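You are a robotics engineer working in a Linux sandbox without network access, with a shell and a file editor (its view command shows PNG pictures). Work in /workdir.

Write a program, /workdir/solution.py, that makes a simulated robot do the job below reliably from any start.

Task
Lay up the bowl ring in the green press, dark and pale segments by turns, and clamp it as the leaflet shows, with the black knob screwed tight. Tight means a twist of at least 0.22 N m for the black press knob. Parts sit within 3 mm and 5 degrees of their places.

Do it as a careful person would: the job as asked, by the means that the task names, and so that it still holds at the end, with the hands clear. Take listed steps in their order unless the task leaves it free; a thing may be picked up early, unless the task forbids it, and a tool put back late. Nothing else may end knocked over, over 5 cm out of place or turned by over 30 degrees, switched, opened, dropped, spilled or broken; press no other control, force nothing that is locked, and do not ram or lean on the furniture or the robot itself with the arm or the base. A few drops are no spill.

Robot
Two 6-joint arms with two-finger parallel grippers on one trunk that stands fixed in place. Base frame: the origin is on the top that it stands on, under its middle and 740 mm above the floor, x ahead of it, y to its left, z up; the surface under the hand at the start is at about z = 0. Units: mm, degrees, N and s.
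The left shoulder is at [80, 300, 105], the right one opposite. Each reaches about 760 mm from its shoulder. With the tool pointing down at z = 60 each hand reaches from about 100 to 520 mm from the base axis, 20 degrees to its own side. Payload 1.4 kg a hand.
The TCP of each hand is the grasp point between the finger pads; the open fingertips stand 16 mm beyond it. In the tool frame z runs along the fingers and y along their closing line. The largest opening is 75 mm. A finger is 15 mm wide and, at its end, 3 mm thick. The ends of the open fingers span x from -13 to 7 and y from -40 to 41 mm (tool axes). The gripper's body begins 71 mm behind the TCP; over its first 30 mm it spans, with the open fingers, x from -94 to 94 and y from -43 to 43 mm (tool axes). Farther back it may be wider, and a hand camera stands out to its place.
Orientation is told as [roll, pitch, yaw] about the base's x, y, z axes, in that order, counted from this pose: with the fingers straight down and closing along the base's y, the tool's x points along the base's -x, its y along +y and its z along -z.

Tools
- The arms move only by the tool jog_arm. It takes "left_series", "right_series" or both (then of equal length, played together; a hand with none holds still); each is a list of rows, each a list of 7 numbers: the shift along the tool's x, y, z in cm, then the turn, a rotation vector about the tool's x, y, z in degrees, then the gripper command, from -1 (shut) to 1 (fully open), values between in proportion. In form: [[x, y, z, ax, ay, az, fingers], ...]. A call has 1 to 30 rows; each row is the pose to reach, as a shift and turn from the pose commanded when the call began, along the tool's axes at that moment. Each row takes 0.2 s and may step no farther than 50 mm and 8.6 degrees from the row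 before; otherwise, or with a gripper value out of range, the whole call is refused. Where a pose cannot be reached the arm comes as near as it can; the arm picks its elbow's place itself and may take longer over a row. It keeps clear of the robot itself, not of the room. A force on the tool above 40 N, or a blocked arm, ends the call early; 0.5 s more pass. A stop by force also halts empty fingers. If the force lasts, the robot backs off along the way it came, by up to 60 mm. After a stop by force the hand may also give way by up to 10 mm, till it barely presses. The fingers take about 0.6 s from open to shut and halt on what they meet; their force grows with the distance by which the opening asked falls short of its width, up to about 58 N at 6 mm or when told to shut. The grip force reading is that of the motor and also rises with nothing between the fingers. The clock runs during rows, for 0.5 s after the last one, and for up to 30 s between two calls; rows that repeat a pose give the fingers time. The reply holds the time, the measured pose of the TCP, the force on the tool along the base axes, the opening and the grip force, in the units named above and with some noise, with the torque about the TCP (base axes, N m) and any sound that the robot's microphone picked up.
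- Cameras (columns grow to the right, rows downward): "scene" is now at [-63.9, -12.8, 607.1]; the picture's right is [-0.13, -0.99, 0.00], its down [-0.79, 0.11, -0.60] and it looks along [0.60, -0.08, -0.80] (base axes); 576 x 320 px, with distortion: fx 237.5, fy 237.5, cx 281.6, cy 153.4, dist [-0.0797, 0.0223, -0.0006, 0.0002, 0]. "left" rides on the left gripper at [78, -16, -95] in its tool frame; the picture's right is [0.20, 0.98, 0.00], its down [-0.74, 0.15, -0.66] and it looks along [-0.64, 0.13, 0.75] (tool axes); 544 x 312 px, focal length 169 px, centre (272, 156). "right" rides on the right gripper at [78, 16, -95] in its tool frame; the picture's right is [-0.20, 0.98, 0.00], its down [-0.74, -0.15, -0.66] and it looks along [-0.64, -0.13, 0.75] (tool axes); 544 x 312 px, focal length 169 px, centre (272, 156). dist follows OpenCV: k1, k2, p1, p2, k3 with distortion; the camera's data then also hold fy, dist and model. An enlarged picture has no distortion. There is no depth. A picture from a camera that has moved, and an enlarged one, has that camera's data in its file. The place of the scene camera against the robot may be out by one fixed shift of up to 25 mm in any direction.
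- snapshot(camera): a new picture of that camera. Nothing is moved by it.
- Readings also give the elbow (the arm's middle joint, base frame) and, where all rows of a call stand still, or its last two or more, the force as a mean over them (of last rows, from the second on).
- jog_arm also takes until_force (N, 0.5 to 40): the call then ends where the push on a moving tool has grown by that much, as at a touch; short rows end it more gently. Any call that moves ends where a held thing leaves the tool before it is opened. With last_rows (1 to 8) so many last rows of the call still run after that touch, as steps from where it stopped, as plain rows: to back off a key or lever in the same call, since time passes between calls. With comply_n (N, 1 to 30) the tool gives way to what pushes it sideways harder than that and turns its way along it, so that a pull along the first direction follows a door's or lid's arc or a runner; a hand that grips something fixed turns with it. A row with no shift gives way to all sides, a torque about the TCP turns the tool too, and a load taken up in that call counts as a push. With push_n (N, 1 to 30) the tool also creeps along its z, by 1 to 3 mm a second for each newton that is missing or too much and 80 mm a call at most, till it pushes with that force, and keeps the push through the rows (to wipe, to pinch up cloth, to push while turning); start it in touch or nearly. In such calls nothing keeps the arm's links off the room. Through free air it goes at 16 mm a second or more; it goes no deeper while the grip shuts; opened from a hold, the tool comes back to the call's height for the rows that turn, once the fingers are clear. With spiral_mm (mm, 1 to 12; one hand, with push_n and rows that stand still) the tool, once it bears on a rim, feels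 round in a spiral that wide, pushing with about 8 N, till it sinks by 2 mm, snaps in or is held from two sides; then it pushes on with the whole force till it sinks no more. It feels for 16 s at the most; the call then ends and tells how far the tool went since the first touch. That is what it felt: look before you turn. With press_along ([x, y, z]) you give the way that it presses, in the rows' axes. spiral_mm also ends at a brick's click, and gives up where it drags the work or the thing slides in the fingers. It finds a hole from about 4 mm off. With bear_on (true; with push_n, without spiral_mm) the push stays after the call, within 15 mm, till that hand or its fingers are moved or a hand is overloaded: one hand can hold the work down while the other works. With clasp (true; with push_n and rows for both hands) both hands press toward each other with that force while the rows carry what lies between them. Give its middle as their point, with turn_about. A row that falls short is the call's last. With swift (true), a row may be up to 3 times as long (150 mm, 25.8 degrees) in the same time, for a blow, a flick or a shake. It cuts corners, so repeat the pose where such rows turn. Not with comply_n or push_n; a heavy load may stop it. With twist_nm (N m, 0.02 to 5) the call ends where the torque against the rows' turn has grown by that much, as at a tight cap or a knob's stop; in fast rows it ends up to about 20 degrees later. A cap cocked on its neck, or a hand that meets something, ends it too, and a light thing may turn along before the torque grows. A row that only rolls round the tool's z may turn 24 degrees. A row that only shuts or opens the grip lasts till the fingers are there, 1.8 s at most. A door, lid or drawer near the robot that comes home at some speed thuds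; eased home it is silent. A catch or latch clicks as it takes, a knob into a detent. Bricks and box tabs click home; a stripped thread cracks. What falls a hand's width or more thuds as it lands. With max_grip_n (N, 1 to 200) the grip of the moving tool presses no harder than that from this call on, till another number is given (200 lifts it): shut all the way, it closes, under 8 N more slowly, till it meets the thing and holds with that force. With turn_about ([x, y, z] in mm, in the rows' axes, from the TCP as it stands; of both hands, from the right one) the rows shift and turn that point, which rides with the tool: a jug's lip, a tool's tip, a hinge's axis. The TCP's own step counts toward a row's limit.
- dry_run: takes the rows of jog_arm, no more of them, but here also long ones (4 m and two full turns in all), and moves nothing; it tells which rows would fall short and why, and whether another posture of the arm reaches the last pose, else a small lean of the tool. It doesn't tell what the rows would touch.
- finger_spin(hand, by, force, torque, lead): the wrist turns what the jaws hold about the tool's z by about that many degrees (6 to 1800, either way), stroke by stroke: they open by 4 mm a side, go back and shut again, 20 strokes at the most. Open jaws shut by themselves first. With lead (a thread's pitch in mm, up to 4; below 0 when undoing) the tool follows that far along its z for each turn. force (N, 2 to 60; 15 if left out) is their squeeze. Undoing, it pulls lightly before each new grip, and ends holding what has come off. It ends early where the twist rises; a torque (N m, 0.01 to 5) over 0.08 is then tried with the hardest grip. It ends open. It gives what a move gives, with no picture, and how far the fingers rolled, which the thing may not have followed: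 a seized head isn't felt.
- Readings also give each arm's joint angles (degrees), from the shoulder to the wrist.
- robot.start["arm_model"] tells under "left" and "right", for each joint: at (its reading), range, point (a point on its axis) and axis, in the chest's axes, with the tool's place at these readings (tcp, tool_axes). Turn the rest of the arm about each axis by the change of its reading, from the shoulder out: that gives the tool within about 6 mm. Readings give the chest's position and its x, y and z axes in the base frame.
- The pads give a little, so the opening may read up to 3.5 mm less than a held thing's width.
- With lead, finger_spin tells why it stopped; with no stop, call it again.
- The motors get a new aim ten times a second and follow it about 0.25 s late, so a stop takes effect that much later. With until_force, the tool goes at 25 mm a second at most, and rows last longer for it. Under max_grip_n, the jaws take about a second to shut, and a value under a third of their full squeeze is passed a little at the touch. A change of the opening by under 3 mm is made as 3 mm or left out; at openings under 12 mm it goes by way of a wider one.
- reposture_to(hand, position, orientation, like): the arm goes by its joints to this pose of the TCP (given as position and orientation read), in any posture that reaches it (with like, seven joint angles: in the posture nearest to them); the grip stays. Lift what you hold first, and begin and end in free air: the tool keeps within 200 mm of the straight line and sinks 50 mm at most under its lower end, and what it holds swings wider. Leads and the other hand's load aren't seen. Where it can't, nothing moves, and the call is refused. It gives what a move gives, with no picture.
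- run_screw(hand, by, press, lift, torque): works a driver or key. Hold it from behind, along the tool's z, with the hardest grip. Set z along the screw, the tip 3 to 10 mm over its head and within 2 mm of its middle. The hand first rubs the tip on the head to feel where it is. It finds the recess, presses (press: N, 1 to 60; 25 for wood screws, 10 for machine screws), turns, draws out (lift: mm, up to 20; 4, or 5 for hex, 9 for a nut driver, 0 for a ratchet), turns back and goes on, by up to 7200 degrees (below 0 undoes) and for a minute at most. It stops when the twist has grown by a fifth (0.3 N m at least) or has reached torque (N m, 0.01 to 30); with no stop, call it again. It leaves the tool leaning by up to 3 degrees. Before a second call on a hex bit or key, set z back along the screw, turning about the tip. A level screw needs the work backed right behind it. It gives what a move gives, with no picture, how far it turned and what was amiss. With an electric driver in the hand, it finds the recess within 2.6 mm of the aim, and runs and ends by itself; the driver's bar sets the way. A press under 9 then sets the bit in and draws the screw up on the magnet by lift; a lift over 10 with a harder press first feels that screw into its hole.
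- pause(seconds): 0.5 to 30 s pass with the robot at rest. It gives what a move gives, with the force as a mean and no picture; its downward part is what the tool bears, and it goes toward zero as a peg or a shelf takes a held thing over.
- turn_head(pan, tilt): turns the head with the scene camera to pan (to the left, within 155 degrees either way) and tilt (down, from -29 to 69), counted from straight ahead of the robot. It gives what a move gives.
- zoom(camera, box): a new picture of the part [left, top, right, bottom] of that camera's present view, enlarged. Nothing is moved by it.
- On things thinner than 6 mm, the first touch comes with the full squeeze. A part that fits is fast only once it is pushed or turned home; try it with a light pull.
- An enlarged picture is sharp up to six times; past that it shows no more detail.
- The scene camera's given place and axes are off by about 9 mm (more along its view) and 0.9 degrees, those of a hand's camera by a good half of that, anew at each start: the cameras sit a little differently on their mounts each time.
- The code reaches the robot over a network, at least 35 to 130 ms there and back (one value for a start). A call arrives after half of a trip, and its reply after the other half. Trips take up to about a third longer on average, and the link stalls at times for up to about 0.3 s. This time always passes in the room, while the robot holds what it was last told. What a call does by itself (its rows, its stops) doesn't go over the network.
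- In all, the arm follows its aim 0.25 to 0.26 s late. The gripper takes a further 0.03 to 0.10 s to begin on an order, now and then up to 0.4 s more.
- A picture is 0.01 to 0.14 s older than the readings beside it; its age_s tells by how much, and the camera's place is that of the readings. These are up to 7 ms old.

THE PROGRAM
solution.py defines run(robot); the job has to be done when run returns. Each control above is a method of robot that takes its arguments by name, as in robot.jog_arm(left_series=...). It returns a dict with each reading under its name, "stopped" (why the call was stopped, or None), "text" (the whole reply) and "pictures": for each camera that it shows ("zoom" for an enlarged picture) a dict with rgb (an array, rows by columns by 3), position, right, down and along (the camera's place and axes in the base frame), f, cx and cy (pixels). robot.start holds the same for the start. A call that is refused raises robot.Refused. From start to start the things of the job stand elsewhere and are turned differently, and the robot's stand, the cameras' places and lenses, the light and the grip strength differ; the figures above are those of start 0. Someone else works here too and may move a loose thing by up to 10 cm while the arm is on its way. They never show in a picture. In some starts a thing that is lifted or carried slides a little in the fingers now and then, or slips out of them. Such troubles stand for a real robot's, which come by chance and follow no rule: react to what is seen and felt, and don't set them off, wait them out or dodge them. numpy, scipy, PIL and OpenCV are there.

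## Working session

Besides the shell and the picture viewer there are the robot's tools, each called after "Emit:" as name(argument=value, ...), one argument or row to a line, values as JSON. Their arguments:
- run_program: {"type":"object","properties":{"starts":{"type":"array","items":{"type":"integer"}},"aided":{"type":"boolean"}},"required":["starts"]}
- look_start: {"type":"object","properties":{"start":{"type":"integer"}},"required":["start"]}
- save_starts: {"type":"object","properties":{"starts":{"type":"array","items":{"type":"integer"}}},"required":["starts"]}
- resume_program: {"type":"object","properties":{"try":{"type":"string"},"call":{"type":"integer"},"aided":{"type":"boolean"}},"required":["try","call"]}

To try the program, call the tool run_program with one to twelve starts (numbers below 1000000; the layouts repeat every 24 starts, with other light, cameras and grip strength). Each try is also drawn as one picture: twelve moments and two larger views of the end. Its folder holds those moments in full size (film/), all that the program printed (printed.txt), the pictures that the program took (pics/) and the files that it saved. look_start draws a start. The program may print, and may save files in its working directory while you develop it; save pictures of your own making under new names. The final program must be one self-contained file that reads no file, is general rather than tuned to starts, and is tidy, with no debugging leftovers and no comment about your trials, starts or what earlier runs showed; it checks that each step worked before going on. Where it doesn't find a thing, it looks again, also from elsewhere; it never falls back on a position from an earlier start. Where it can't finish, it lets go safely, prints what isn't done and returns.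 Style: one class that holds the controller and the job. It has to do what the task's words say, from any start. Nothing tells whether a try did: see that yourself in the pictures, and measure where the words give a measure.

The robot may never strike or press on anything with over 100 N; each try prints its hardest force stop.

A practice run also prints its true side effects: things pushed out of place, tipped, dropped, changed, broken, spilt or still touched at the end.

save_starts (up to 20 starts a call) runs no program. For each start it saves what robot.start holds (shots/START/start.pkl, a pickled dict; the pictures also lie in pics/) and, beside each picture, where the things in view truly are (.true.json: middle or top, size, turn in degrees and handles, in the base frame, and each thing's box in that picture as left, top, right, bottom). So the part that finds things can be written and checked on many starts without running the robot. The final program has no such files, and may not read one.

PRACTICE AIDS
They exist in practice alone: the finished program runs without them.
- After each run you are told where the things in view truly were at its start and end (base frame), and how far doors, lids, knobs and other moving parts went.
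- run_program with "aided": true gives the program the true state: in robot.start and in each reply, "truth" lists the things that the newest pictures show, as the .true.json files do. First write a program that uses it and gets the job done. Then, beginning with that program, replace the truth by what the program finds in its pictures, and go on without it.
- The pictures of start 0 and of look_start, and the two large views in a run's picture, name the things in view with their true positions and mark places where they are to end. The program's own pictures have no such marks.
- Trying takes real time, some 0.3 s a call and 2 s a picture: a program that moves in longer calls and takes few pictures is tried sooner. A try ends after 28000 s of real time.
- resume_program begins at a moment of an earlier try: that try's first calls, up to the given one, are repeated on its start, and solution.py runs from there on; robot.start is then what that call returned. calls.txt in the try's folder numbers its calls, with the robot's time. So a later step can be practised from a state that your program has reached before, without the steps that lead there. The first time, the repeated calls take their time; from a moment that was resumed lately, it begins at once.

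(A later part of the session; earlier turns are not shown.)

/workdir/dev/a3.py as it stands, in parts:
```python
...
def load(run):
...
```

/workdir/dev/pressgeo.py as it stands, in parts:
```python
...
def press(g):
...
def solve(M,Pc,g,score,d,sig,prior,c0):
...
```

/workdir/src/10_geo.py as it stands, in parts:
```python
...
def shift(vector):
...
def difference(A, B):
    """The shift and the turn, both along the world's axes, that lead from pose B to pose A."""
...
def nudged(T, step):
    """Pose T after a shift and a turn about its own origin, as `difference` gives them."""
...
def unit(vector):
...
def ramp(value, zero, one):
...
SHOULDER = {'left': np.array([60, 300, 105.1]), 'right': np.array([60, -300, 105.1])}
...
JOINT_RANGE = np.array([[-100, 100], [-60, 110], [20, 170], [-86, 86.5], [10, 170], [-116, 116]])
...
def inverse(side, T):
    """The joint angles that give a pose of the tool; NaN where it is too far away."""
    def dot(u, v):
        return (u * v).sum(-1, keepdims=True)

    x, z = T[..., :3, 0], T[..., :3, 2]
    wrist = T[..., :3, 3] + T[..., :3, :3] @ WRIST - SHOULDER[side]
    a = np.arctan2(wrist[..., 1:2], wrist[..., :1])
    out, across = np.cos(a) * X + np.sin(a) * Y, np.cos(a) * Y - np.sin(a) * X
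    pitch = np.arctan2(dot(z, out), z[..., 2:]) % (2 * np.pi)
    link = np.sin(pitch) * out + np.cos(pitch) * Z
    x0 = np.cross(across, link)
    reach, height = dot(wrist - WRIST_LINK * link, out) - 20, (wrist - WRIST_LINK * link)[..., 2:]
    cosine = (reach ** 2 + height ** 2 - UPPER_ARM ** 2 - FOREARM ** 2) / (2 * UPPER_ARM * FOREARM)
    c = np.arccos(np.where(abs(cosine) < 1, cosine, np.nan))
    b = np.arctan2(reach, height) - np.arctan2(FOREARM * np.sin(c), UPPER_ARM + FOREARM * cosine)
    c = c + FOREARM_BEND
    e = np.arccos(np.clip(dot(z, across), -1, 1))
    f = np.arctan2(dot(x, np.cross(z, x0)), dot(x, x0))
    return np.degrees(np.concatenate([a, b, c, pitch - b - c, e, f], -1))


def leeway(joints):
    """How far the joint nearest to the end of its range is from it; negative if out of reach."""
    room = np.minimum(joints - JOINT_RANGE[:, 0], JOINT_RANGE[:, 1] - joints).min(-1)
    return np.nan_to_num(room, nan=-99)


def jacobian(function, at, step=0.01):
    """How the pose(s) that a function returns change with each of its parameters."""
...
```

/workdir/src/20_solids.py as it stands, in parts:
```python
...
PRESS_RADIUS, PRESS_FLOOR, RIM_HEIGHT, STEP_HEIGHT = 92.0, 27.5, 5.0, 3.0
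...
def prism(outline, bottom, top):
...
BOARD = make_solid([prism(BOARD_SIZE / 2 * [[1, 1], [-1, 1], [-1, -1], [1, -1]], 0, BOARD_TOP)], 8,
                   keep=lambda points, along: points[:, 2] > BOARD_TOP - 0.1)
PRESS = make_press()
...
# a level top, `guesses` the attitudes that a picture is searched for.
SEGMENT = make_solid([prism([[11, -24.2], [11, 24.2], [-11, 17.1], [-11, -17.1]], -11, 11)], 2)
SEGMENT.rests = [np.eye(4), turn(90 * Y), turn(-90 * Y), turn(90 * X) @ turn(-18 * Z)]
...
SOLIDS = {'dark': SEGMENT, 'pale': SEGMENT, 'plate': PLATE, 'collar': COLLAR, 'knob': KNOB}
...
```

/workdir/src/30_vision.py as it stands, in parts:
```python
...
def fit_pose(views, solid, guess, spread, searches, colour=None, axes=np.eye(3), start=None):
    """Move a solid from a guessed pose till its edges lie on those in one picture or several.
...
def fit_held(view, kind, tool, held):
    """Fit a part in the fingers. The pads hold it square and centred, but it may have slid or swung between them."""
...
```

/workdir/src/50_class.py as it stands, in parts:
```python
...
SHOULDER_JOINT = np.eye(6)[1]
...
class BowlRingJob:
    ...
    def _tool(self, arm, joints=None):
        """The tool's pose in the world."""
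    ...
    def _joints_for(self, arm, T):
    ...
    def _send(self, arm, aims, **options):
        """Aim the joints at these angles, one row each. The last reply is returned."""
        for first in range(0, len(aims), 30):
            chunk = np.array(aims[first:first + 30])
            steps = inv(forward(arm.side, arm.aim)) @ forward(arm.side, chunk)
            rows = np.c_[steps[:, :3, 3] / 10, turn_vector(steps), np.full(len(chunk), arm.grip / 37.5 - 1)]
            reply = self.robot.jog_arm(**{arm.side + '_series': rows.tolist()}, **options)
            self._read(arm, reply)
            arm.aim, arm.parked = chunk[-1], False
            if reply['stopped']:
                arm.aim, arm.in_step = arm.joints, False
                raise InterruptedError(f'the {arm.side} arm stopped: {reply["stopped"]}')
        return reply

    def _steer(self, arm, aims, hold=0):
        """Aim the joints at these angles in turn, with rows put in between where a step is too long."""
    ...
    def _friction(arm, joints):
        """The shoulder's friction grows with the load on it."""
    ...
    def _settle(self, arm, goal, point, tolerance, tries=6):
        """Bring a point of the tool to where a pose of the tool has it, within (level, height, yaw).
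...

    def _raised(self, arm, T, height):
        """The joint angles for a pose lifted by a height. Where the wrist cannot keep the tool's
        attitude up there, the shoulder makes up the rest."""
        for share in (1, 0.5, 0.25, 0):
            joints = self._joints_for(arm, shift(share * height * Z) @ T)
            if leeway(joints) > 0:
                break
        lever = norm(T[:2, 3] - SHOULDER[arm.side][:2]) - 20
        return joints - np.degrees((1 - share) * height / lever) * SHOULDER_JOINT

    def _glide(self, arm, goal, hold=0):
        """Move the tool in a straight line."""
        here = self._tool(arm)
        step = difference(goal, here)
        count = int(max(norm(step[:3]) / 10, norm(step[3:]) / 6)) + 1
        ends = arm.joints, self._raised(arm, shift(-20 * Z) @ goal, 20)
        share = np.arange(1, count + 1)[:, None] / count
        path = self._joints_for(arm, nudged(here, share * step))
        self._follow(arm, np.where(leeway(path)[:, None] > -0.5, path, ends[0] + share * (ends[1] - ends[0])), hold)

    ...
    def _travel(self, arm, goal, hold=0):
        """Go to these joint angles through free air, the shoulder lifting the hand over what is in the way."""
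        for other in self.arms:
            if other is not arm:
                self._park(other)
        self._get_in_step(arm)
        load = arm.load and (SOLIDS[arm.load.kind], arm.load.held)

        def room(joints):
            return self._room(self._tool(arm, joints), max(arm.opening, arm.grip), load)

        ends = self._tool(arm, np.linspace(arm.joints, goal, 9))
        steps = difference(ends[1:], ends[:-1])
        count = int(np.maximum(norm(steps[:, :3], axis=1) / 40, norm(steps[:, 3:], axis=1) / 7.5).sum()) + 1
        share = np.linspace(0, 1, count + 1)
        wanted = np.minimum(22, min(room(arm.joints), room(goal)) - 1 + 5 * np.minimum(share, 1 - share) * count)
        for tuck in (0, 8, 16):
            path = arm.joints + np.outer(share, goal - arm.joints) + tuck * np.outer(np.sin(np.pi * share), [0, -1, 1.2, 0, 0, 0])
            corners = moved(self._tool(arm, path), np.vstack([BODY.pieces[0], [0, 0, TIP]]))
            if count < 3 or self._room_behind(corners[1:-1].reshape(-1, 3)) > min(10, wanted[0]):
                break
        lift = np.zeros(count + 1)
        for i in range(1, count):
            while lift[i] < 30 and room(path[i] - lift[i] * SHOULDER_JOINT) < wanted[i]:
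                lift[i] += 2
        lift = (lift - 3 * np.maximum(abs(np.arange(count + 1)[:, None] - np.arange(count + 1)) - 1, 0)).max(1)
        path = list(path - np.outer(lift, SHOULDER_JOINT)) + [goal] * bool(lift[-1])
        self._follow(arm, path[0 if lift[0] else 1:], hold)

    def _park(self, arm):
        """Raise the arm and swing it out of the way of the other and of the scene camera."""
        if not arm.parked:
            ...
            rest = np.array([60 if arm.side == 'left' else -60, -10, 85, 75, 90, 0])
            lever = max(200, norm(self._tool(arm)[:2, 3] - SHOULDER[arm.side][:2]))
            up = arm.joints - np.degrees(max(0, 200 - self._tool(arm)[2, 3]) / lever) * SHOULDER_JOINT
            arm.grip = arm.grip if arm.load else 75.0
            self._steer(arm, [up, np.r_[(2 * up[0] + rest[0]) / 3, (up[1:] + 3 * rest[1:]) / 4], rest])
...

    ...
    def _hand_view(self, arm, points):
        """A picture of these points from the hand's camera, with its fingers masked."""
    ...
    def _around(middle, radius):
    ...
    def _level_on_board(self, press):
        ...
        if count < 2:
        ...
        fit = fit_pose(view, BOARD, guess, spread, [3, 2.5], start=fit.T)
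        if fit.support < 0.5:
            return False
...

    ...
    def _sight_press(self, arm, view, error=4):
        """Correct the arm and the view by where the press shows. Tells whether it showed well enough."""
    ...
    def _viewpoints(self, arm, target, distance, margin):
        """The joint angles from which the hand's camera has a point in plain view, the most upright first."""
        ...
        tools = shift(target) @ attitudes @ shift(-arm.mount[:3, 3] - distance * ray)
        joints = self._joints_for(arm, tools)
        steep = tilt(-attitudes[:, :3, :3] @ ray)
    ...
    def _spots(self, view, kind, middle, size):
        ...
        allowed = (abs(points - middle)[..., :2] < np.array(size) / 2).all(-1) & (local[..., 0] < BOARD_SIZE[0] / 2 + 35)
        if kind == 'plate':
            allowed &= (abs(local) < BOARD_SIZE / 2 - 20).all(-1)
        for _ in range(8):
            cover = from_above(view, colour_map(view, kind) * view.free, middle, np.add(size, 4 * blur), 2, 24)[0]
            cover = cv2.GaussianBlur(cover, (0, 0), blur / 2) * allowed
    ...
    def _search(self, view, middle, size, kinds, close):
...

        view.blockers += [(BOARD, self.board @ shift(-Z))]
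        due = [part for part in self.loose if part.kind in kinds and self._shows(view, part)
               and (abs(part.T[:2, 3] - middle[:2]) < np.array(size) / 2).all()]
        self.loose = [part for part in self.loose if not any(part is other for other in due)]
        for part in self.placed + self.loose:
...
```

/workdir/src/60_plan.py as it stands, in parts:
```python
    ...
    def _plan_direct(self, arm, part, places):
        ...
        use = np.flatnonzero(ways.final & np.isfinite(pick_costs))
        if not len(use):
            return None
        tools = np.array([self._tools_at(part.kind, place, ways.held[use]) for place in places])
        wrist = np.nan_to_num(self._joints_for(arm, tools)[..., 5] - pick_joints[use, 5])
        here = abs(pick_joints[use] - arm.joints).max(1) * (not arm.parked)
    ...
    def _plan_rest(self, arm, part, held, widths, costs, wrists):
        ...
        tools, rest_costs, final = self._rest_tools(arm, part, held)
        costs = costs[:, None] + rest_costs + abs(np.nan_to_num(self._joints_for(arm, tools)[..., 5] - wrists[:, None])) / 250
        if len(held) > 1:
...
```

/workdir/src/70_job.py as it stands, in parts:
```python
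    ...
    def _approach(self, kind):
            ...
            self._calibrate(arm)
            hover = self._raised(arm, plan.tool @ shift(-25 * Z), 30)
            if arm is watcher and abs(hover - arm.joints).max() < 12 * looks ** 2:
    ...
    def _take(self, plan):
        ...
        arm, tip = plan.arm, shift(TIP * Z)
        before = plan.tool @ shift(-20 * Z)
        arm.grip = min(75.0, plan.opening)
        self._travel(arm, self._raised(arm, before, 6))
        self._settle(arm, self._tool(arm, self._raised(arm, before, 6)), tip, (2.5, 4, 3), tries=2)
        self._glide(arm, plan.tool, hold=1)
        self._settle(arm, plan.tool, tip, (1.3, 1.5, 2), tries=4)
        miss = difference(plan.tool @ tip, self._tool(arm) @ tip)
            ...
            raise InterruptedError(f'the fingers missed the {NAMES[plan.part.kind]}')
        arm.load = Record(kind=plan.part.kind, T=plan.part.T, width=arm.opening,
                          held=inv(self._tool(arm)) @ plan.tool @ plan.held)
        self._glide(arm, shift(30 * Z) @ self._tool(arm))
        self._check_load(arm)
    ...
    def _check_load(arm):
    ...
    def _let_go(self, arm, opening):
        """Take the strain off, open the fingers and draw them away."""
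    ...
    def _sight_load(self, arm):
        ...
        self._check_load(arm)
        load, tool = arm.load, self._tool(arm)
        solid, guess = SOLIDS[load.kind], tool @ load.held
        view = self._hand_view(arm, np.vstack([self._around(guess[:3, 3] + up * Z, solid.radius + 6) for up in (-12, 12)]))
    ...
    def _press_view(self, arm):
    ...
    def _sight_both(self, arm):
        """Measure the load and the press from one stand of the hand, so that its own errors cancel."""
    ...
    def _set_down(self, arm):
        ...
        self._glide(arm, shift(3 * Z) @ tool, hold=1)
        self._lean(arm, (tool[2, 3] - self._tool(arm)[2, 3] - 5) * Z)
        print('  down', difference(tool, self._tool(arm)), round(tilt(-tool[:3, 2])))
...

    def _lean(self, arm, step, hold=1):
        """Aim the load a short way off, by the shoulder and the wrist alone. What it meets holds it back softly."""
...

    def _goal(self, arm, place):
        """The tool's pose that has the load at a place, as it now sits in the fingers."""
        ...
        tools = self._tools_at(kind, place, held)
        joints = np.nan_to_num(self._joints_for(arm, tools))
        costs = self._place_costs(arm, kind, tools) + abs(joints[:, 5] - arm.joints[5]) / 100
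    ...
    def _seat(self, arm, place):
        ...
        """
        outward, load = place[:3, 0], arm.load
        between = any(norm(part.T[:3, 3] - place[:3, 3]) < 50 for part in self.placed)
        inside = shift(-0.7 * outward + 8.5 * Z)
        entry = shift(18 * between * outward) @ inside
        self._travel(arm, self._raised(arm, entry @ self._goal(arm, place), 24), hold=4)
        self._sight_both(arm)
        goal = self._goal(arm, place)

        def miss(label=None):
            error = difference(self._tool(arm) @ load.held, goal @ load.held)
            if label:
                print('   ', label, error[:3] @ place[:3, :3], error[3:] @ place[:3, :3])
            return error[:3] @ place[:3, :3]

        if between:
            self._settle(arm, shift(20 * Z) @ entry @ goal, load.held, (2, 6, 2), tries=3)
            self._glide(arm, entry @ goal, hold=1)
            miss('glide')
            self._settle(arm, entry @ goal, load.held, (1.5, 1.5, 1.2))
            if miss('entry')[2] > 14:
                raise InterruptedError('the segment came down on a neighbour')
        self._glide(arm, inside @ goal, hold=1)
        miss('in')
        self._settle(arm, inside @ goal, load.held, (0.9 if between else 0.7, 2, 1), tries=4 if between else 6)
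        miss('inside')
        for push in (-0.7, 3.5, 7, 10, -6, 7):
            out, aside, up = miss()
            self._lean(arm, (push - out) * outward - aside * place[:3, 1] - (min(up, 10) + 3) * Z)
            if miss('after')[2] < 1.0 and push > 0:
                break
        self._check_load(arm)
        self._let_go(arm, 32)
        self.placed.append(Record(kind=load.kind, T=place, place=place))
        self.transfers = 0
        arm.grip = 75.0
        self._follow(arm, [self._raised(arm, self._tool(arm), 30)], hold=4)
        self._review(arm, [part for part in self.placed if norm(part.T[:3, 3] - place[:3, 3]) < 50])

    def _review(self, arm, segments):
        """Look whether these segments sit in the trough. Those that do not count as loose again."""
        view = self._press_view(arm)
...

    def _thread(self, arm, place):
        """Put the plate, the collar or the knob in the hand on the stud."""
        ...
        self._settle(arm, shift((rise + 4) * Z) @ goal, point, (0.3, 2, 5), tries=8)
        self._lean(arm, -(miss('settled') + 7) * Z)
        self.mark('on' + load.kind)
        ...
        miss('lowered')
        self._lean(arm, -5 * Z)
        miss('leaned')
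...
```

```bash
cd /workdir && python - <<'E'
p='src/20_solids.py'; s=open(p).read()
s=s.replace("prism([[11, -24.2], [11, 24.2], [-11, 17.1], [-11, -17.1]], -11, 11)","prism([[10.9, -24], [10.9, 24], [-10.9, 16.95], [-10.9, -16.95]], -10.9, 10.9)")
open(p,'w').write(s)
p='src/10_geo.py'; s=open(p).read()
s=s.replace("np.arccos(np.where(abs(cosine) < 1, cosine, np.nan))","np.arccos(np.clip(cosine, -1, 1))")
s=s.replace('"""The joint angles that give a pose of the tool; NaN where it is too far away."""','"""The joint angles that give a pose of the tool, whether or not they lie within their ranges."""')
s=s.replace("""    room = np.minimum(joints - JOINT_RANGE[:, 0], JOINT_RANGE[:, 1] - joints).min(-1)
    return np.nan_to_num(room, nan=-99)
""","""    return np.minimum(joints - JOINT_RANGE[:, 0], JOINT_RANGE[:, 1] - joints).min(-1)
""")
open(p,'w').write(s)
p='src/60_plan.py'; s=open(p).read()
s=s.replace("wrist = np.nan_to_num(self._joints_for(arm, tools)[..., 5] - pick_joints[use, 5])","wrist = self._joints_for(arm, tools)[..., 5] - pick_joints[use, 5]")
s=s.replace("abs(np.nan_to_num(self._joints_for(arm, tools)[..., 5] - wrists[:, None]))","abs(self._joints_for(arm, tools)[..., 5] - wrists[:, None])")
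s=s.replace("""        if not len(use):
            return None
        tools = np.array([self._tools_at""","""        places = [place for place in places if all(norm((other.T - place)[:2, 3]) > 30 for other in self.loose if other is not part)]
        if not len(use) or not places:
            return None
        tools = np.array([self._tools_at""")
open(p,'w').write(s)

p='src/50_class.py'; s=open(p).read()
a=s.index("    def _raised"); b=s.index("    def _glide")
s=s[:a]+'''    def _raised(self, arm, T, height, back=0):
        """The joint angles for a pose drawn back along the fingers and lifted. Where the wrist cannot
        keep the tool's attitude up there, the shoulder makes up the rest."""
        for share in (1, 0.5, 0.25, 0):
            joints = self._joints_for(arm, shift(share * height * Z) @ T @ shift(-share * back * Z))
            if leeway(joints) > 0:
                break
        return np.clip(joints, *JOINT_RANGE.T) + self._dip(arm, T, (share - 1) * (height + back))

    @staticmethod
    def _dip(arm, T, depth):
        """The change of the joints that lowers the tool from a pose by the shoulder alone."""
        return np.degrees(depth / (norm(T[:2, 3] - SHOULDER[arm.side][:2]) - 20)) * SHOULDER_JOINT

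'''+s[b:]
s=s.replace("""            lever = max(200, norm(self._tool(arm)[:2, 3] - SHOULDER[arm.side][:2]))
            up = arm.joints - np.degrees(max(0, 200 - self._tool(arm)[2, 3]) / lever) * SHOULDER_JOINT
""","""            up = arm.joints + self._dip(arm, self._tool(arm), min(0, self._tool(arm)[2, 3] - 200)).clip(-40, 0)
""")
s=s.replace("chunk = np.array(aims[first:first + 30])","chunk = np.clip(aims[first:first + 30], *(JOINT_RANGE + [-1.4, 1.4]).T)")
s=s.replace("""        view.blockers += [(BOARD, self.board @ shift(-Z))]
""","""        view.blockers += [(BOARD, self.board @ shift(-Z))]
        if norm(middle[:2] - self.press[:2, 3]) < PRESS_RADIUS:
            view.blockers += [(PRESS, self.press)] + [(SOLIDS[part.kind], part.T) for part in self.placed if part.kind != 'plate']
""")
open(p,'w').write(s)

p='src/70_job.py'; s=open(p).read()
s=s.replace("hover = self._raised(arm, plan.tool @ shift(-25 * Z), 30)","hover = self._raised(arm, plan.tool, 30, back=25)")
s=s.replace("""        before = plan.tool @ shift(-20 * Z)
        arm.grip = min(75.0, plan.opening)
        self._travel(arm, self._raised(arm, before, 6))
        self._settle(arm, self._tool(arm, self._raised(arm, before, 6)), tip, (2.5, 4, 3), tries=2)
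""","""        before = self._raised(arm, plan.tool, 6, back=20)
        arm.grip = min(75.0, plan.opening)
        self._travel(arm, before, hold=1)
        self._settle(arm, self._tool(arm, before), tip, (3, 6, 3), tries=2)
""")
s=s.replace("self._settle(arm, plan.tool, tip, (1.3, 1.5, 2), tries=4)","self._settle(arm, plan.tool, tip, (1.6, 1.6, 2), tries=4)")
s=s.replace("""        arm.load = Record(kind=plan.part.kind, T=plan.part.T, width=arm.opening,
                          held=inv(self._tool(arm)) @ plan.tool @ plan.held)
""","""        off = difference(inv(self._tool(arm)) @ plan.tool @ plan.held, plan.held) * [1, 0, 1, 0, 1, 0]
        arm.load = Record(kind=plan.part.kind, T=plan.part.T, width=arm.opening, held=nudged(plan.held, off))
""")
a=s.index("        load, tool = arm.load, self._tool(arm)\n        solid, guess"); b=s.index("        if fit.support < 0.5:")
s=s[:a]+'''        load = arm.load
        middle = (self._tool(arm) @ load.held)[:3, 3]
        view = self._hand_view(arm, np.vstack([self._around(middle + up * Z, SOLIDS[load.kind].radius + 4) for up in (-10, 10)]))
        tool = self._tool(arm)
        fit = fit_held(view, load.kind, tool, load.held)
        print('  load', load.kind, round(fit.support, 2), fit.count, difference(inv(tool) @ fit.T, load.held))
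'''+s[b:]
s=s.replace("self._lean(arm, (tool[2, 3] - self._tool(arm)[2, 3] - 5) * Z)","self._lean(arm, min(self._tool(arm)[2, 3] - tool[2, 3], 8) + 4)")
a=s.index("    def _lean"); b=s.index("    def _goal")
s=s[:a]+'''    def _lean(self, arm, depth, aside=np.zeros(3)):
        """Aim the load so much lower by the shoulder, and aside by the wrist. What it meets holds it back softly."""
        J = jacobian(lambda q: self._tool(arm, q) @ arm.load.held, arm.joints)[[0, 1, 5], 3:]
        change = np.r_[0, 0, 0, solve(J.T @ J + 0.05 * np.eye(3), J.T @ aside)] + self._dip(arm, self._tool(arm), depth)
        lead = self._friction(arm, arm.joints) * np.sign(change) * ramp(abs(change), 0.1, 0.25)
        return self._steer(arm, [arm.joints + change + lead], hold=1)

'''+s[b:]
s=s.replace("joints = np.nan_to_num(self._joints_for(arm, tools))","joints = self._joints_for(arm, tools)")
a=s.index("        outward, load = place[:3, 0], arm.load"); b=s.index("    def _thread")
s=s[:a]+'''        outward, load = place[:3, 0], arm.load
        between = any(norm((part.T - place)[:2, 3]) < 55 for part in self.placed + self.loose)

        def miss(label=None):
            error = difference(self._tool(arm) @ load.held, goal @ load.held)
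            if label:
                print('   ', label, error[:3] @ place[:3, :3], error[3:] @ place[:3, :3])
            return error[:3] @ place[:3, :3]

        for _ in range(3):
            self._travel(arm, self._raised(arm, shift(18 * between * outward) @ self._goal(arm, place), 32), hold=4)
            self._sight_both(arm)
            goal = self._goal(arm, place)
            inside = self._tool(arm, self._joints_for(arm, shift(2 * Z - 0.6 * outward) @ goal) + self._dip(arm, goal, -6))
            if between:
                self._settle(arm, shift(18 * outward + 24 * Z) @ inside, load.held, (2.5, 8, 2), tries=3)
                self._glide(arm, shift(18 * outward) @ inside, hold=1)
                self._settle(arm, shift(18 * outward) @ inside, load.held, (1.5, 1.5, 1.2), tries=4)
            if not between or miss()[2] < 13:
                self._glide(arm, inside, hold=1)
                self._settle(arm, inside, load.held, (0.8 if between else 0.6, 2, 1), tries=4 if between else 6)
                self._lean(arm, min(miss('inside')[2], 11) + 2.5)
                for push in (3.5, 7, -5, 7):
                    out, aside, up = miss()
                    if up > 7:
                        break
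                    self._lean(arm, up + 3, (push - out) * outward - aside * place[:3, 1])
                    if miss('after')[2] < 1.5 and push > 0:
                        break
            self._check_load(arm)
            if miss()[2] < 2.2:
                break
            self._glide(arm, shift(30 * Z) @ self._tool(arm))
        else:
            raise InterruptedError('the segment does not go down into the trough')
        self._let_go(arm, 32)
        self._note_placed(load.kind, place)

    def _note_placed(self, kind, place):
        self.placed.append(Record(kind=kind, T=place, checked=False))
        self.transfers = 0

    def _review(self):
        """Look at the ring from three sides. Segments that do not sit in the trough count as loose again."""
        arm, target, views, been = self.main, self.press[:3, 3] + PRESS_FLOOR * Z, [], [Z]
        arm.grip = 75.0
        choices = np.array([joints for distance in (220, 280) for joints in self._viewpoints(arm, target, distance, 25)])
        sides = (self._tool(arm, choices) @ arm.mount)[:, :3, 3] - target
        for _ in range(3):
            novelty = norm(unit(sides)[:, None] - been, axis=2).min(1).clip(0, 0.75)
            best = np.argmax(novelty - abs(choices - arm.joints).max(1) / 1000 - norm(sides, axis=1) / 600)
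            been.append(unit(sides[best]))
            self._travel(arm, choices[best], hold=4)
            view = self._press_view(arm)
            if self._sight_press(arm, view):
                view.blockers += [(PRESS, self.press)] + [(SEGMENT, part.T) for part in self.placed]
                views.append(view)
        print('  views', len(views), np.array(been[1:]).ravel())
        if len(views) < 2:
            raise InterruptedError('the ring could not be made out')
        for part in self.placed:
            others = [Record(**vars(view) | {'blockers': [b for b in view.blockers if b[1] is not part.T]}) for view in views]
            fit = fit_pose(others, SEGMENT, part.T, [2, 2, 2, 6, 6, 4], [6, 3, 2.5, 2.5])
            error = difference(fit.T, part.T)
            part.checked = fit.support > 0.6 and norm(error[:2]) < 2.8 and error[2] < 1.3 and norm(error[3:]) < 3.5
            print('  review', part.kind, round(fit.support, 2), fit.count, error[:3] @ part.T[:3, :3], error[3:] @ part.T[:3, :3], part.checked)
            if not part.checked:
                self.loose.append(Record(kind=part.kind, T=fit.T, merit=2, seen=False))
        self.placed = [part for part in self.placed if part.checked]

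'''+s[b:]
s=s.replace("self._lean(arm, -(miss('settled') + 7) * Z)","self._lean(arm, miss('settled') + 7)")
s=s.replace("self._lean(arm, -5 * Z)","self._lean(arm, 5)")
s=s.replace("""        self.placed.append(Record(kind=load.kind, T=place, place=place))
        self.transfers = 0
        self._glide""","""        self._note_placed(load.kind, place)
        self._glide""")
s=s.replace("""                if kind == 'plate':
                    self._travel(self.main, self._viewpoints(self.main, self.press[:3, 3] + PRESS_FLOOR * Z, 230, 25)[0], hold=4)
                    self._review(self.main, self.placed)
""","""                if any(not part.checked and part.kind != kind and SOLIDS[part.kind] is SEGMENT for part in self.placed):
                    self._review()
                    continue
""")
open(p,'w').write(s)
E
./mk.sh; cd dev; OMP_NUM_THREADS=1 python t8.py | head -30
```

```text
[[ -0.     0.     1.   633.  ]
 [ -0.02  -1.     0.    55.  ]
 [  1.    -0.02   0.    13.  ]
 [  0.     0.     0.     1.  ]]
6000 315
[[  1.  26.  35.   2. -21.  65.  32.  48.  91. -26.   4.   1.  18.   5.   5.   3.]
 [  1.  26.  35.   2. -21.  66.  31.  49.  91. -26.   2.   1.  16.   4.   5.   1.]
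 [  0.  26.  37.   8. -24.  63.  37.  43.  83. -10.   6.   0.  11.   9.   5.   1.]
 [  0.  26.  39.   2. -26.  64.  36.  45.  74. -21.   8.   2.  10.  24.   5.   0.]
 [  0.  26.  37.   8. -24.  64.  36.  44.  84. -10.   3.   0.   8.   7.   5.   0.]
 [ -0.  26.  38.   3. -25.  63.  38.  43.  77. -29.   1.  -0.   4.  14.   6.   1.]]
[[ -0.28  -0.57   0.78 627.  ]
 [  0.9   -0.44   0.   123.  ]
 [  0.34   0.7    0.63  13.  ]
 [  0.     0.     0.     1.  ]]
7500 822
[[ -0.  26.  35.   2. -20.  55.  51.  41.  79. -16.   9.  -0.  18.  22.   5.  -0.]
 [ -0.  26.  32.   2. -19.  61.  39.  51.  80. -17.   9.  -0.  26.  14.   5.   8.]
 [ -1.  26.  41.   4. -11.  51.  60.  31. 108.  -8.   2.  -1.   4.   1.   5.  -0.]
 [ -1.  26.  39.   4. -13.  51.  61.  31. 102.  -9.   4.  -0.   7.   6.   5.  -1.]
 [ -1.  26.  31.   8. -17.  59.  43.  47.  86. -17.   5.  -1.  22.   9.   5.   4.]
 [ -1.  26.  31.   8. -21.  70.  21.  62.  75. -16.   5.  -1.  22.   9.   5.   4.]]
0 [460, 472, 502, 518]
10 [508, 520, 552, 570]
20 [554, 568, 598, 616]
30 [602, 614, 644, 662]
35 [626, 638, 666, 682]
40 [648, 660, 686, 702]
45 [670, 680, 706, 720]
```

```bash
cd /workdir && ls && cat mk.sh && wc -l src/*.py && cat src/70_job.py
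```

```text
dev
mk.sh
mont.py
pics
runs
shots
solution.py
src
start0
tmp
tools_view.py
#!/bin/sh
cat /workdir/src/*.py > /workdir/dev/job.py
  119 src/10_geo.py
  121 src/20_solids.py
  273 src/30_vision.py
   77 src/40_grips.py
  473 src/50_class.py
  168 src/60_plan.py
  328 src/70_job.py
 1559 total
    # --------------------------------------------------------------------------------- handling

    def _candidates(self, kind):
        """The likeliest loose parts of a kind, no more than are still wanted."""
        return sorted((part for part in self.loose if part.kind == kind), key=lambda part: -part.merit)[:self._missing(kind)]

    def _look_at(self, arm, point, radius, kind):
        """Renew the loose parts round a point with a hand's camera, if the arm can get a view of it."""
        for distance in (230, 300, 380):
            choices = np.array(self._viewpoints(arm, point, distance, 30))
            if len(choices):
                slant = tilt(unit((self._tool(arm, choices) @ arm.mount)[:, :3, 3] - point))
                arm.grip = 75.0
                self._travel(arm, choices[np.argmin(slant + 0.3 * abs(choices - arm.joints).max(1))], hold=4)
                self._inspect(arm, point, radius, kind)
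                return

    def _find(self, kind):
        """Loose parts of a kind. If none is known, look with the scene camera and then with the hands."""
        if not self._candidates(kind):
            self._survey()
        patches = [self.board[:3, 3] + [x, y, 20] for x in (-140, 90) for y in (-340, 340, -110, 110)]
        for patch in patches:
            if not self._candidates(kind):
                arm = min(self.arms, key=lambda arm: norm(SHOULDER[arm.side] - patch))
                self._calibrate(arm)
                self._look_at(arm, patch, 130, kind)
        if not self._candidates(kind):
            raise RuntimeError(f'no {NAMES[kind]} was found')
        return self._candidates(kind)

    def _approach(self, kind):
        """Choose a part and a grip and bring the hand over it. The plan rests on a look from there."""
        parts, watcher = self._find(kind), None
        for looks in range(5):
            plan = self._plan(parts, self._places(kind))
            if plan is None:
                self.loose = [part for part in self.loose if not any(part is other for other in parts)]
                raise InterruptedError(f'no way to take the {NAMES[kind]} as it was seen')
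            arm, spot = plan.arm, plan.part.T[:3, 3]
            self._calibrate(arm)
            hover = self._raised(arm, plan.tool, 30, back=25)
            if arm is watcher and abs(hover - arm.joints).max() < 12 * looks ** 2:
                return plan
            arm.grip = 75.0
            self._travel(arm, hover, hold=3)
            arm.fix = np.eye(4)
            self._inspect(arm, spot, SOLIDS[kind].radius + 30, kind)
            parts = [part for part in self.loose if part.kind == kind and part.seen and norm(part.T[:3, 3] - spot) < 35]
            if not parts:
                self.loose = [part for part in self.loose if part is not plan.part]
                self._look_at(arm, spot, 130, kind)
                raise InterruptedError(f'the {NAMES[kind]} is not where it was')
            watcher = arm
        raise InterruptedError(f'no steady view of the {NAMES[kind]}')

    def _take(self, plan):
        """Pinch a part as planned and lift it."""
        arm, tip = plan.arm, shift(TIP * Z)
        before = self._raised(arm, plan.tool, 6, back=20)
        arm.grip = min(75.0, plan.opening)
        self._travel(arm, before, hold=1)
        self._settle(arm, self._tool(arm, before), tip, (3, 6, 3), tries=2)
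        self._glide(arm, plan.tool, hold=1)
        self._settle(arm, plan.tool, tip, (1.6, 1.6, 2), tries=4)
        miss = difference(plan.tool @ tip, self._tool(arm) @ tip)
        print('  take', plan.part.kind, plan.width, miss)
        self.loose = [part for part in self.loose if part is not plan.part]
        if norm(miss[:2]) < 4 and -4 < miss[2] < 7:
            self._set_grip(arm, 0, arm.joints, rows=4)
        if abs(arm.opening - plan.width + 1.5) > 4.5 or arm.grip:
            print('  opening', arm.opening)
            self._let_go(arm, plan.opening)
            self._look_at(arm, plan.part.T[:3, 3], 130, plan.part.kind)
            raise InterruptedError(f'the fingers missed the {NAMES[plan.part.kind]}')
        off = difference(inv(self._tool(arm)) @ plan.tool @ plan.held, plan.held) * [1, 0, 1, 0, 1, 0]
        arm.load = Record(kind=plan.part.kind, T=plan.part.T, width=arm.opening, held=nudged(plan.held, off))
        self._glide(arm, shift(30 * Z) @ self._tool(arm))
        self._check_load(arm)

    @staticmethod
    def _check_load(arm):
        if arm.opening < arm.load.width - 6:
            raise InterruptedError(f'the {NAMES[arm.load.kind]} slipped out of the fingers')

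    def _let_go(self, arm, opening):
        """Take the strain off, open the fingers and draw them away."""
        self._send(arm, [arm.joints])
        self._set_grip(arm, opening, arm.joints)
        arm.load = None
        self._glide(arm, shift(22 * Z) @ self._tool(arm) @ shift(-8 * Z))

    def _sight_load(self, arm):
        """Measure how the part sits in the fingers. Returns its pose as the camera has it."""
        self._check_load(arm)
        load = arm.load
        middle = (self._tool(arm) @ load.held)[:3, 3]
        view = self._hand_view(arm, np.vstack([self._around(middle + up * Z, SOLIDS[load.kind].radius + 4) for up in (-10, 10)]))
        tool = self._tool(arm)
        fit = fit_held(view, load.kind, tool, load.held)
        print('  load', load.kind, round(fit.support, 2), fit.count, difference(inv(tool) @ fit.T, load.held))
        if fit.support < 0.5:
            raise InterruptedError(f'the {NAMES[load.kind]} does not sit in the fingers as it should')
        load.held = inv(tool) @ fit.T
        return inv(view.T) @ fit.T

    def _press_view(self, arm):
        centre = self.press[:3, 3]
        return self._hand_view(arm, np.vstack([self._around(centre + PRESS_FLOOR * Z, PRESS_RADIUS), centre + (STUD_TOP + 8) * Z]))

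    def _sight_both(self, arm):
        """Measure the load and the press from one stand of the hand, so that its own errors cancel."""
        in_camera = self._sight_load(arm)
        view = self._press_view(arm)
        if arm.load.kind != 'plate':
            view.blockers.append((SOLIDS[arm.load.kind], view.T @ in_camera))
        before = view.T
        seen = self._sight_press(arm, view)
        print('  press', seen, difference(view.T, before))
        arm.load.held = nudged(arm.mount, arm.model[6:12]) @ in_camera

    def _set_down(self, arm):
        """Put the load on a free spot of the board, after a look at that spot."""
        load, looked_at = arm.load, None
        for _ in range(4):
            rest = self._plan_rest(arm, load, load.held[None], [load.width], np.zeros(1), arm.joints[5:])
            if not rest:
                raise RuntimeError(f'there is no room to set the {NAMES[load.kind]} down')
            _, tool, final, _ = rest
            if looked_at is not None and norm(final[:3, 3] - looked_at) < 25:
                break
            self._travel(arm, self._raised(arm, tool, 55), hold=3)
            self._check_load(arm)
            looked_at = final[:3, 3]
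            self._inspect(arm, looked_at, SOLIDS[load.kind].radius + 50, None)
        self._sight_load(arm)
        _, tool, final, _ = self._plan_rest(arm, load, load.held[None], [load.width], np.zeros(1), arm.joints[5:]) or rest
        self._travel(arm, self._raised(arm, tool, 18))
        self._glide(arm, shift(3 * Z) @ tool, hold=1)
        self._lean(arm, min(self._tool(arm)[2, 3] - tool[2, 3], 8) + 4)
        print('  down', difference(tool, self._tool(arm)), round(tilt(-tool[:3, 2])))
        self._check_load(arm)
        if self._tool(arm)[2, 3] > tool[2, 3] + 8:
            raise InterruptedError('something lies in the way')
        self._let_go(arm, load.width + 16)
        self.loose.append(Record(kind=load.kind, T=final, merit=GOOD_MERIT[load.kind], seen=False))
        self.transfers += 1

    def _lean(self, arm, depth, aside=np.zeros(3)):
        """Aim the load so much lower by the shoulder, and aside by the wrist. What it meets holds it back softly."""
        J = jacobian(lambda q: self._tool(arm, q) @ arm.load.held, arm.joints)[[0, 1, 5], 3:]
        change = np.r_[0, 0, 0, solve(J.T @ J + 0.05 * np.eye(3), J.T @ aside)] + self._dip(arm, self._tool(arm), depth)
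        lead = self._friction(arm, arm.joints) * np.sign(change) * ramp(abs(change), 0.1, 0.25)
        return self._steer(arm, [arm.joints + change + lead], hold=1)

    def _goal(self, arm, place):
        """The tool's pose that has the load at a place, as it now sits in the fingers."""
        kind, held = arm.load.kind, arm.load.held
        tools = self._tools_at(kind, place, held)
        joints = self._joints_for(arm, tools)
        costs = self._place_costs(arm, kind, tools) + abs(joints[:, 5] - arm.joints[5]) / 100
        index, _ = self._cheapest(costs, lambda i: 0 if self._room(tools[i], arm.load.width + 6) > -1 else np.inf)
        if index is None:
            raise InterruptedError(f'the {NAMES[kind]} cannot go to its place in this grip')
        return tools[index]

    def _seat(self, arm, place):
        """Seat the segment in the hand in the press's trough.

        It comes down just inside its place, on the low inner step, and slides outward till it drops
        in against the higher rim. Between neighbours it first comes in from outside, like a wedge.
        """
        outward, load = place[:3, 0], arm.load
        between = any(norm((part.T - place)[:2, 3]) < 55 for part in self.placed + self.loose)

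        def miss(label=None):
            error = difference(self._tool(arm) @ load.held, goal @ load.held)
            if label:
                print('   ', label, error[:3] @ place[:3, :3], error[3:] @ place[:3, :3])
            return error[:3] @ place[:3, :3]

        for _ in range(3):
            self._travel(arm, self._raised(arm, shift(18 * between * outward) @ self._goal(arm, place), 32), hold=4)
            self._sight_both(arm)
            goal = self._goal(arm, place)
            inside = self._tool(arm, self._joints_for(arm, shift(2 * Z - 0.6 * outward) @ goal) + self._dip(arm, goal, -6))
            if between:
                self._settle(arm, shift(18 * outward + 24 * Z) @ inside, load.held, (2.5, 8, 2), tries=3)
                self._glide(arm, shift(18 * outward) @ inside, hold=1)
                self._settle(arm, shift(18 * outward) @ inside, load.held, (1.5, 1.5, 1.2), tries=4)
            if not between or miss()[2] < 13:
                self._glide(arm, inside, hold=1)
                self._settle(arm, inside, load.held, (0.8 if between else 0.6, 2, 1), tries=4 if between else 6)
                self._lean(arm, min(miss('inside')[2], 11) + 2.5)
                for push in (3.5, 7, -5, 7):
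                    out, aside, up = miss()
                    if up > 7:
                        break
                    self._lean(arm, up + 3, (push - out) * outward - aside * place[:3, 1])
                    if miss('after')[2] < 1.5 and push > 0:
                        break
            self._check_load(arm)
            if miss()[2] < 2.2:
                break
            self._glide(arm, shift(30 * Z) @ self._tool(arm))
        else:
            raise InterruptedError('the segment does not go down into the trough')
        self._let_go(arm, 32)
        self._note_placed(load.kind, place)

    def _note_placed(self, kind, place):
        self.placed.append(Record(kind=kind, T=place, checked=False))
        self.transfers = 0

    def _review(self):
        """Look at the ring from three sides. Segments that do not sit in the trough count as loose again."""
        arm, target, views, been = self.main, self.press[:3, 3] + PRESS_FLOOR * Z, [], [Z]
        arm.grip = 75.0
        choices = np.array([joints for distance in (220, 280) for joints in self._viewpoints(arm, target, distance, 25)])
        sides = (self._tool(arm, choices) @ arm.mount)[:, :3, 3] - target
        for _ in range(3):
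            novelty = norm(unit(sides)[:, None] - been, axis=2).min(1).clip(0, 0.75)
            best = np.argmax(novelty - abs(choices - arm.joints).max(1) / 1000 - norm(sides, axis=1) / 600)
            been.append(unit(sides[best]))
            self._travel(arm, choices[best], hold=4)
            view = self._press_view(arm)
            if self._sight_press(arm, view):
                view.blockers += [(PRESS, self.press)] + [(SEGMENT, part.T) for part in self.placed]
                views.append(view)
        print('  views', len(views), np.array(been[1:]).ravel())
        if len(views) < 2:
            raise InterruptedError('the ring could not be made out')
        for part in self.placed:
            others = [Record(**vars(view) | {'blockers': [b for b in view.blockers if b[1] is not part.T]}) for view in views]
            fit = fit_pose(others, SEGMENT, part.T, [2, 2, 2, 6, 6, 4], [6, 3, 2.5, 2.5])
            error = difference(fit.T, part.T)
            part.checked = fit.support > 0.6 and norm(error[:2]) < 2.8 and error[2] < 1.3 and norm(error[3:]) < 3.5
            print('  review', part.kind, round(fit.support, 2), fit.count, error[:3] @ part.T[:3, :3], error[3:] @ part.T[:3, :3], part.checked)
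            if not part.checked:
                self.loose.append(Record(kind=part.kind, T=fit.T, merit=2, seen=False))
        self.placed = [part for part in self.placed if part.checked]

    def _thread(self, arm, place):
        """Put the plate, the collar or the knob in the hand on the stud."""
        load = arm.load
        rise, mouth = STUD_TOP - self._stack_height(), shift((self._stack_height() - place[2, 3]) * Z)
        self._travel(arm, self._raised(arm, shift((rise + 8) * Z) @ self._goal(arm, place), 12), hold=4)
        self._sight_both(arm)
        goal = self._goal(arm, place)
        point = inv(goal) @ place @ mouth

        def miss(label=None):
            error = difference(self._tool(arm) @ point, goal @ point)
            if label:
                print('   ', label, error - rise * np.eye(6)[2], arm.joints.round())
            return error[2] - rise

        self._glide(arm, shift((rise + 5) * Z) @ goal, hold=1)
        miss('glide')
        self._settle(arm, shift((rise + 4) * Z) @ goal, point, (0.3, 2, 5), tries=8)
        self._lean(arm, miss('settled') + 7)
        self.mark('on' + load.kind)
        if miss('lean') > -2.5:
            print(self._send(arm, [arm.aim] * 2, push_n=8, spiral_mm=4, press_along=(-self._tool(arm)[2, :3]).tolist())['text'])
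            arm.in_step = False
            miss('spiral')
        if load.kind == 'knob':
            raise RuntimeError('knob')
        if miss() > -2.5:
            raise InterruptedError('the hole did not find the stud')
        self._glide(arm, shift(-1 * Z) @ goal, hold=1)
        miss('lowered')
        self._lean(arm, 5)
        miss('leaned')
        self._let_go(arm, load.width + 16)
        self._note_placed(load.kind, place)
        self._glide(arm, shift(25 * Z) @ self._tool(arm))

    def _recover(self):
        for arm in self.arms:
            if arm.load and arm.opening > arm.load.width - 6:
                self._glide(arm, shift(30 * Z) @ self._tool(arm))
                self._set_down(arm)
            elif arm.load:
                arm.load = None
                self._let_go(arm, 40)
                self._survey()

    def mark(self, label):
        pass

    def _assemble(self):
        """Bring the parts to their places in the leaflet's order."""
        for _ in range(45):
            kind = next(filter(self._missing, SOLIDS), None)
            if kind is None:
                return
            try:
                self.mark(kind)
                self._recover()
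                if any(not part.checked and part.kind != kind and SOLIDS[part.kind] is SEGMENT for part in self.placed):
                    self._review()
                    continue
                plan = self._approach(kind)
                print(kind, plan.arm.side, plan.part.T[:3, 3].round(), 'direct' if plan.place is not None else 'transfer', round(plan.cost, 1), round(tilt(-plan.tool[:3, 2])), getattr(self.robot, 't', 0))
                self._take(plan)
                if plan.place is None:
                    self._set_down(plan.arm)
                elif SOLIDS[kind] is SEGMENT:
                    self._seat(plan.arm, plan.place)
                else:
                    self._thread(plan.arm, plan.place)
            except InterruptedError as trouble:
                print(f'Starting this step afresh: {trouble}.')
        raise RuntimeError(f'the {NAMES[kind]} could not be brought to its place')

    def do(self):
        for arm in self.arms:
            self._park(arm)
        self._find_board()
        self.main = min(self.arms, key=lambda arm: norm(SHOULDER[arm.side][:2] - self.press[:2, 3]))
        self._survey()
        self._calibrate(self.main)
        self._assemble()


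def run(robot):
    BowlRingJob(robot).do()
```

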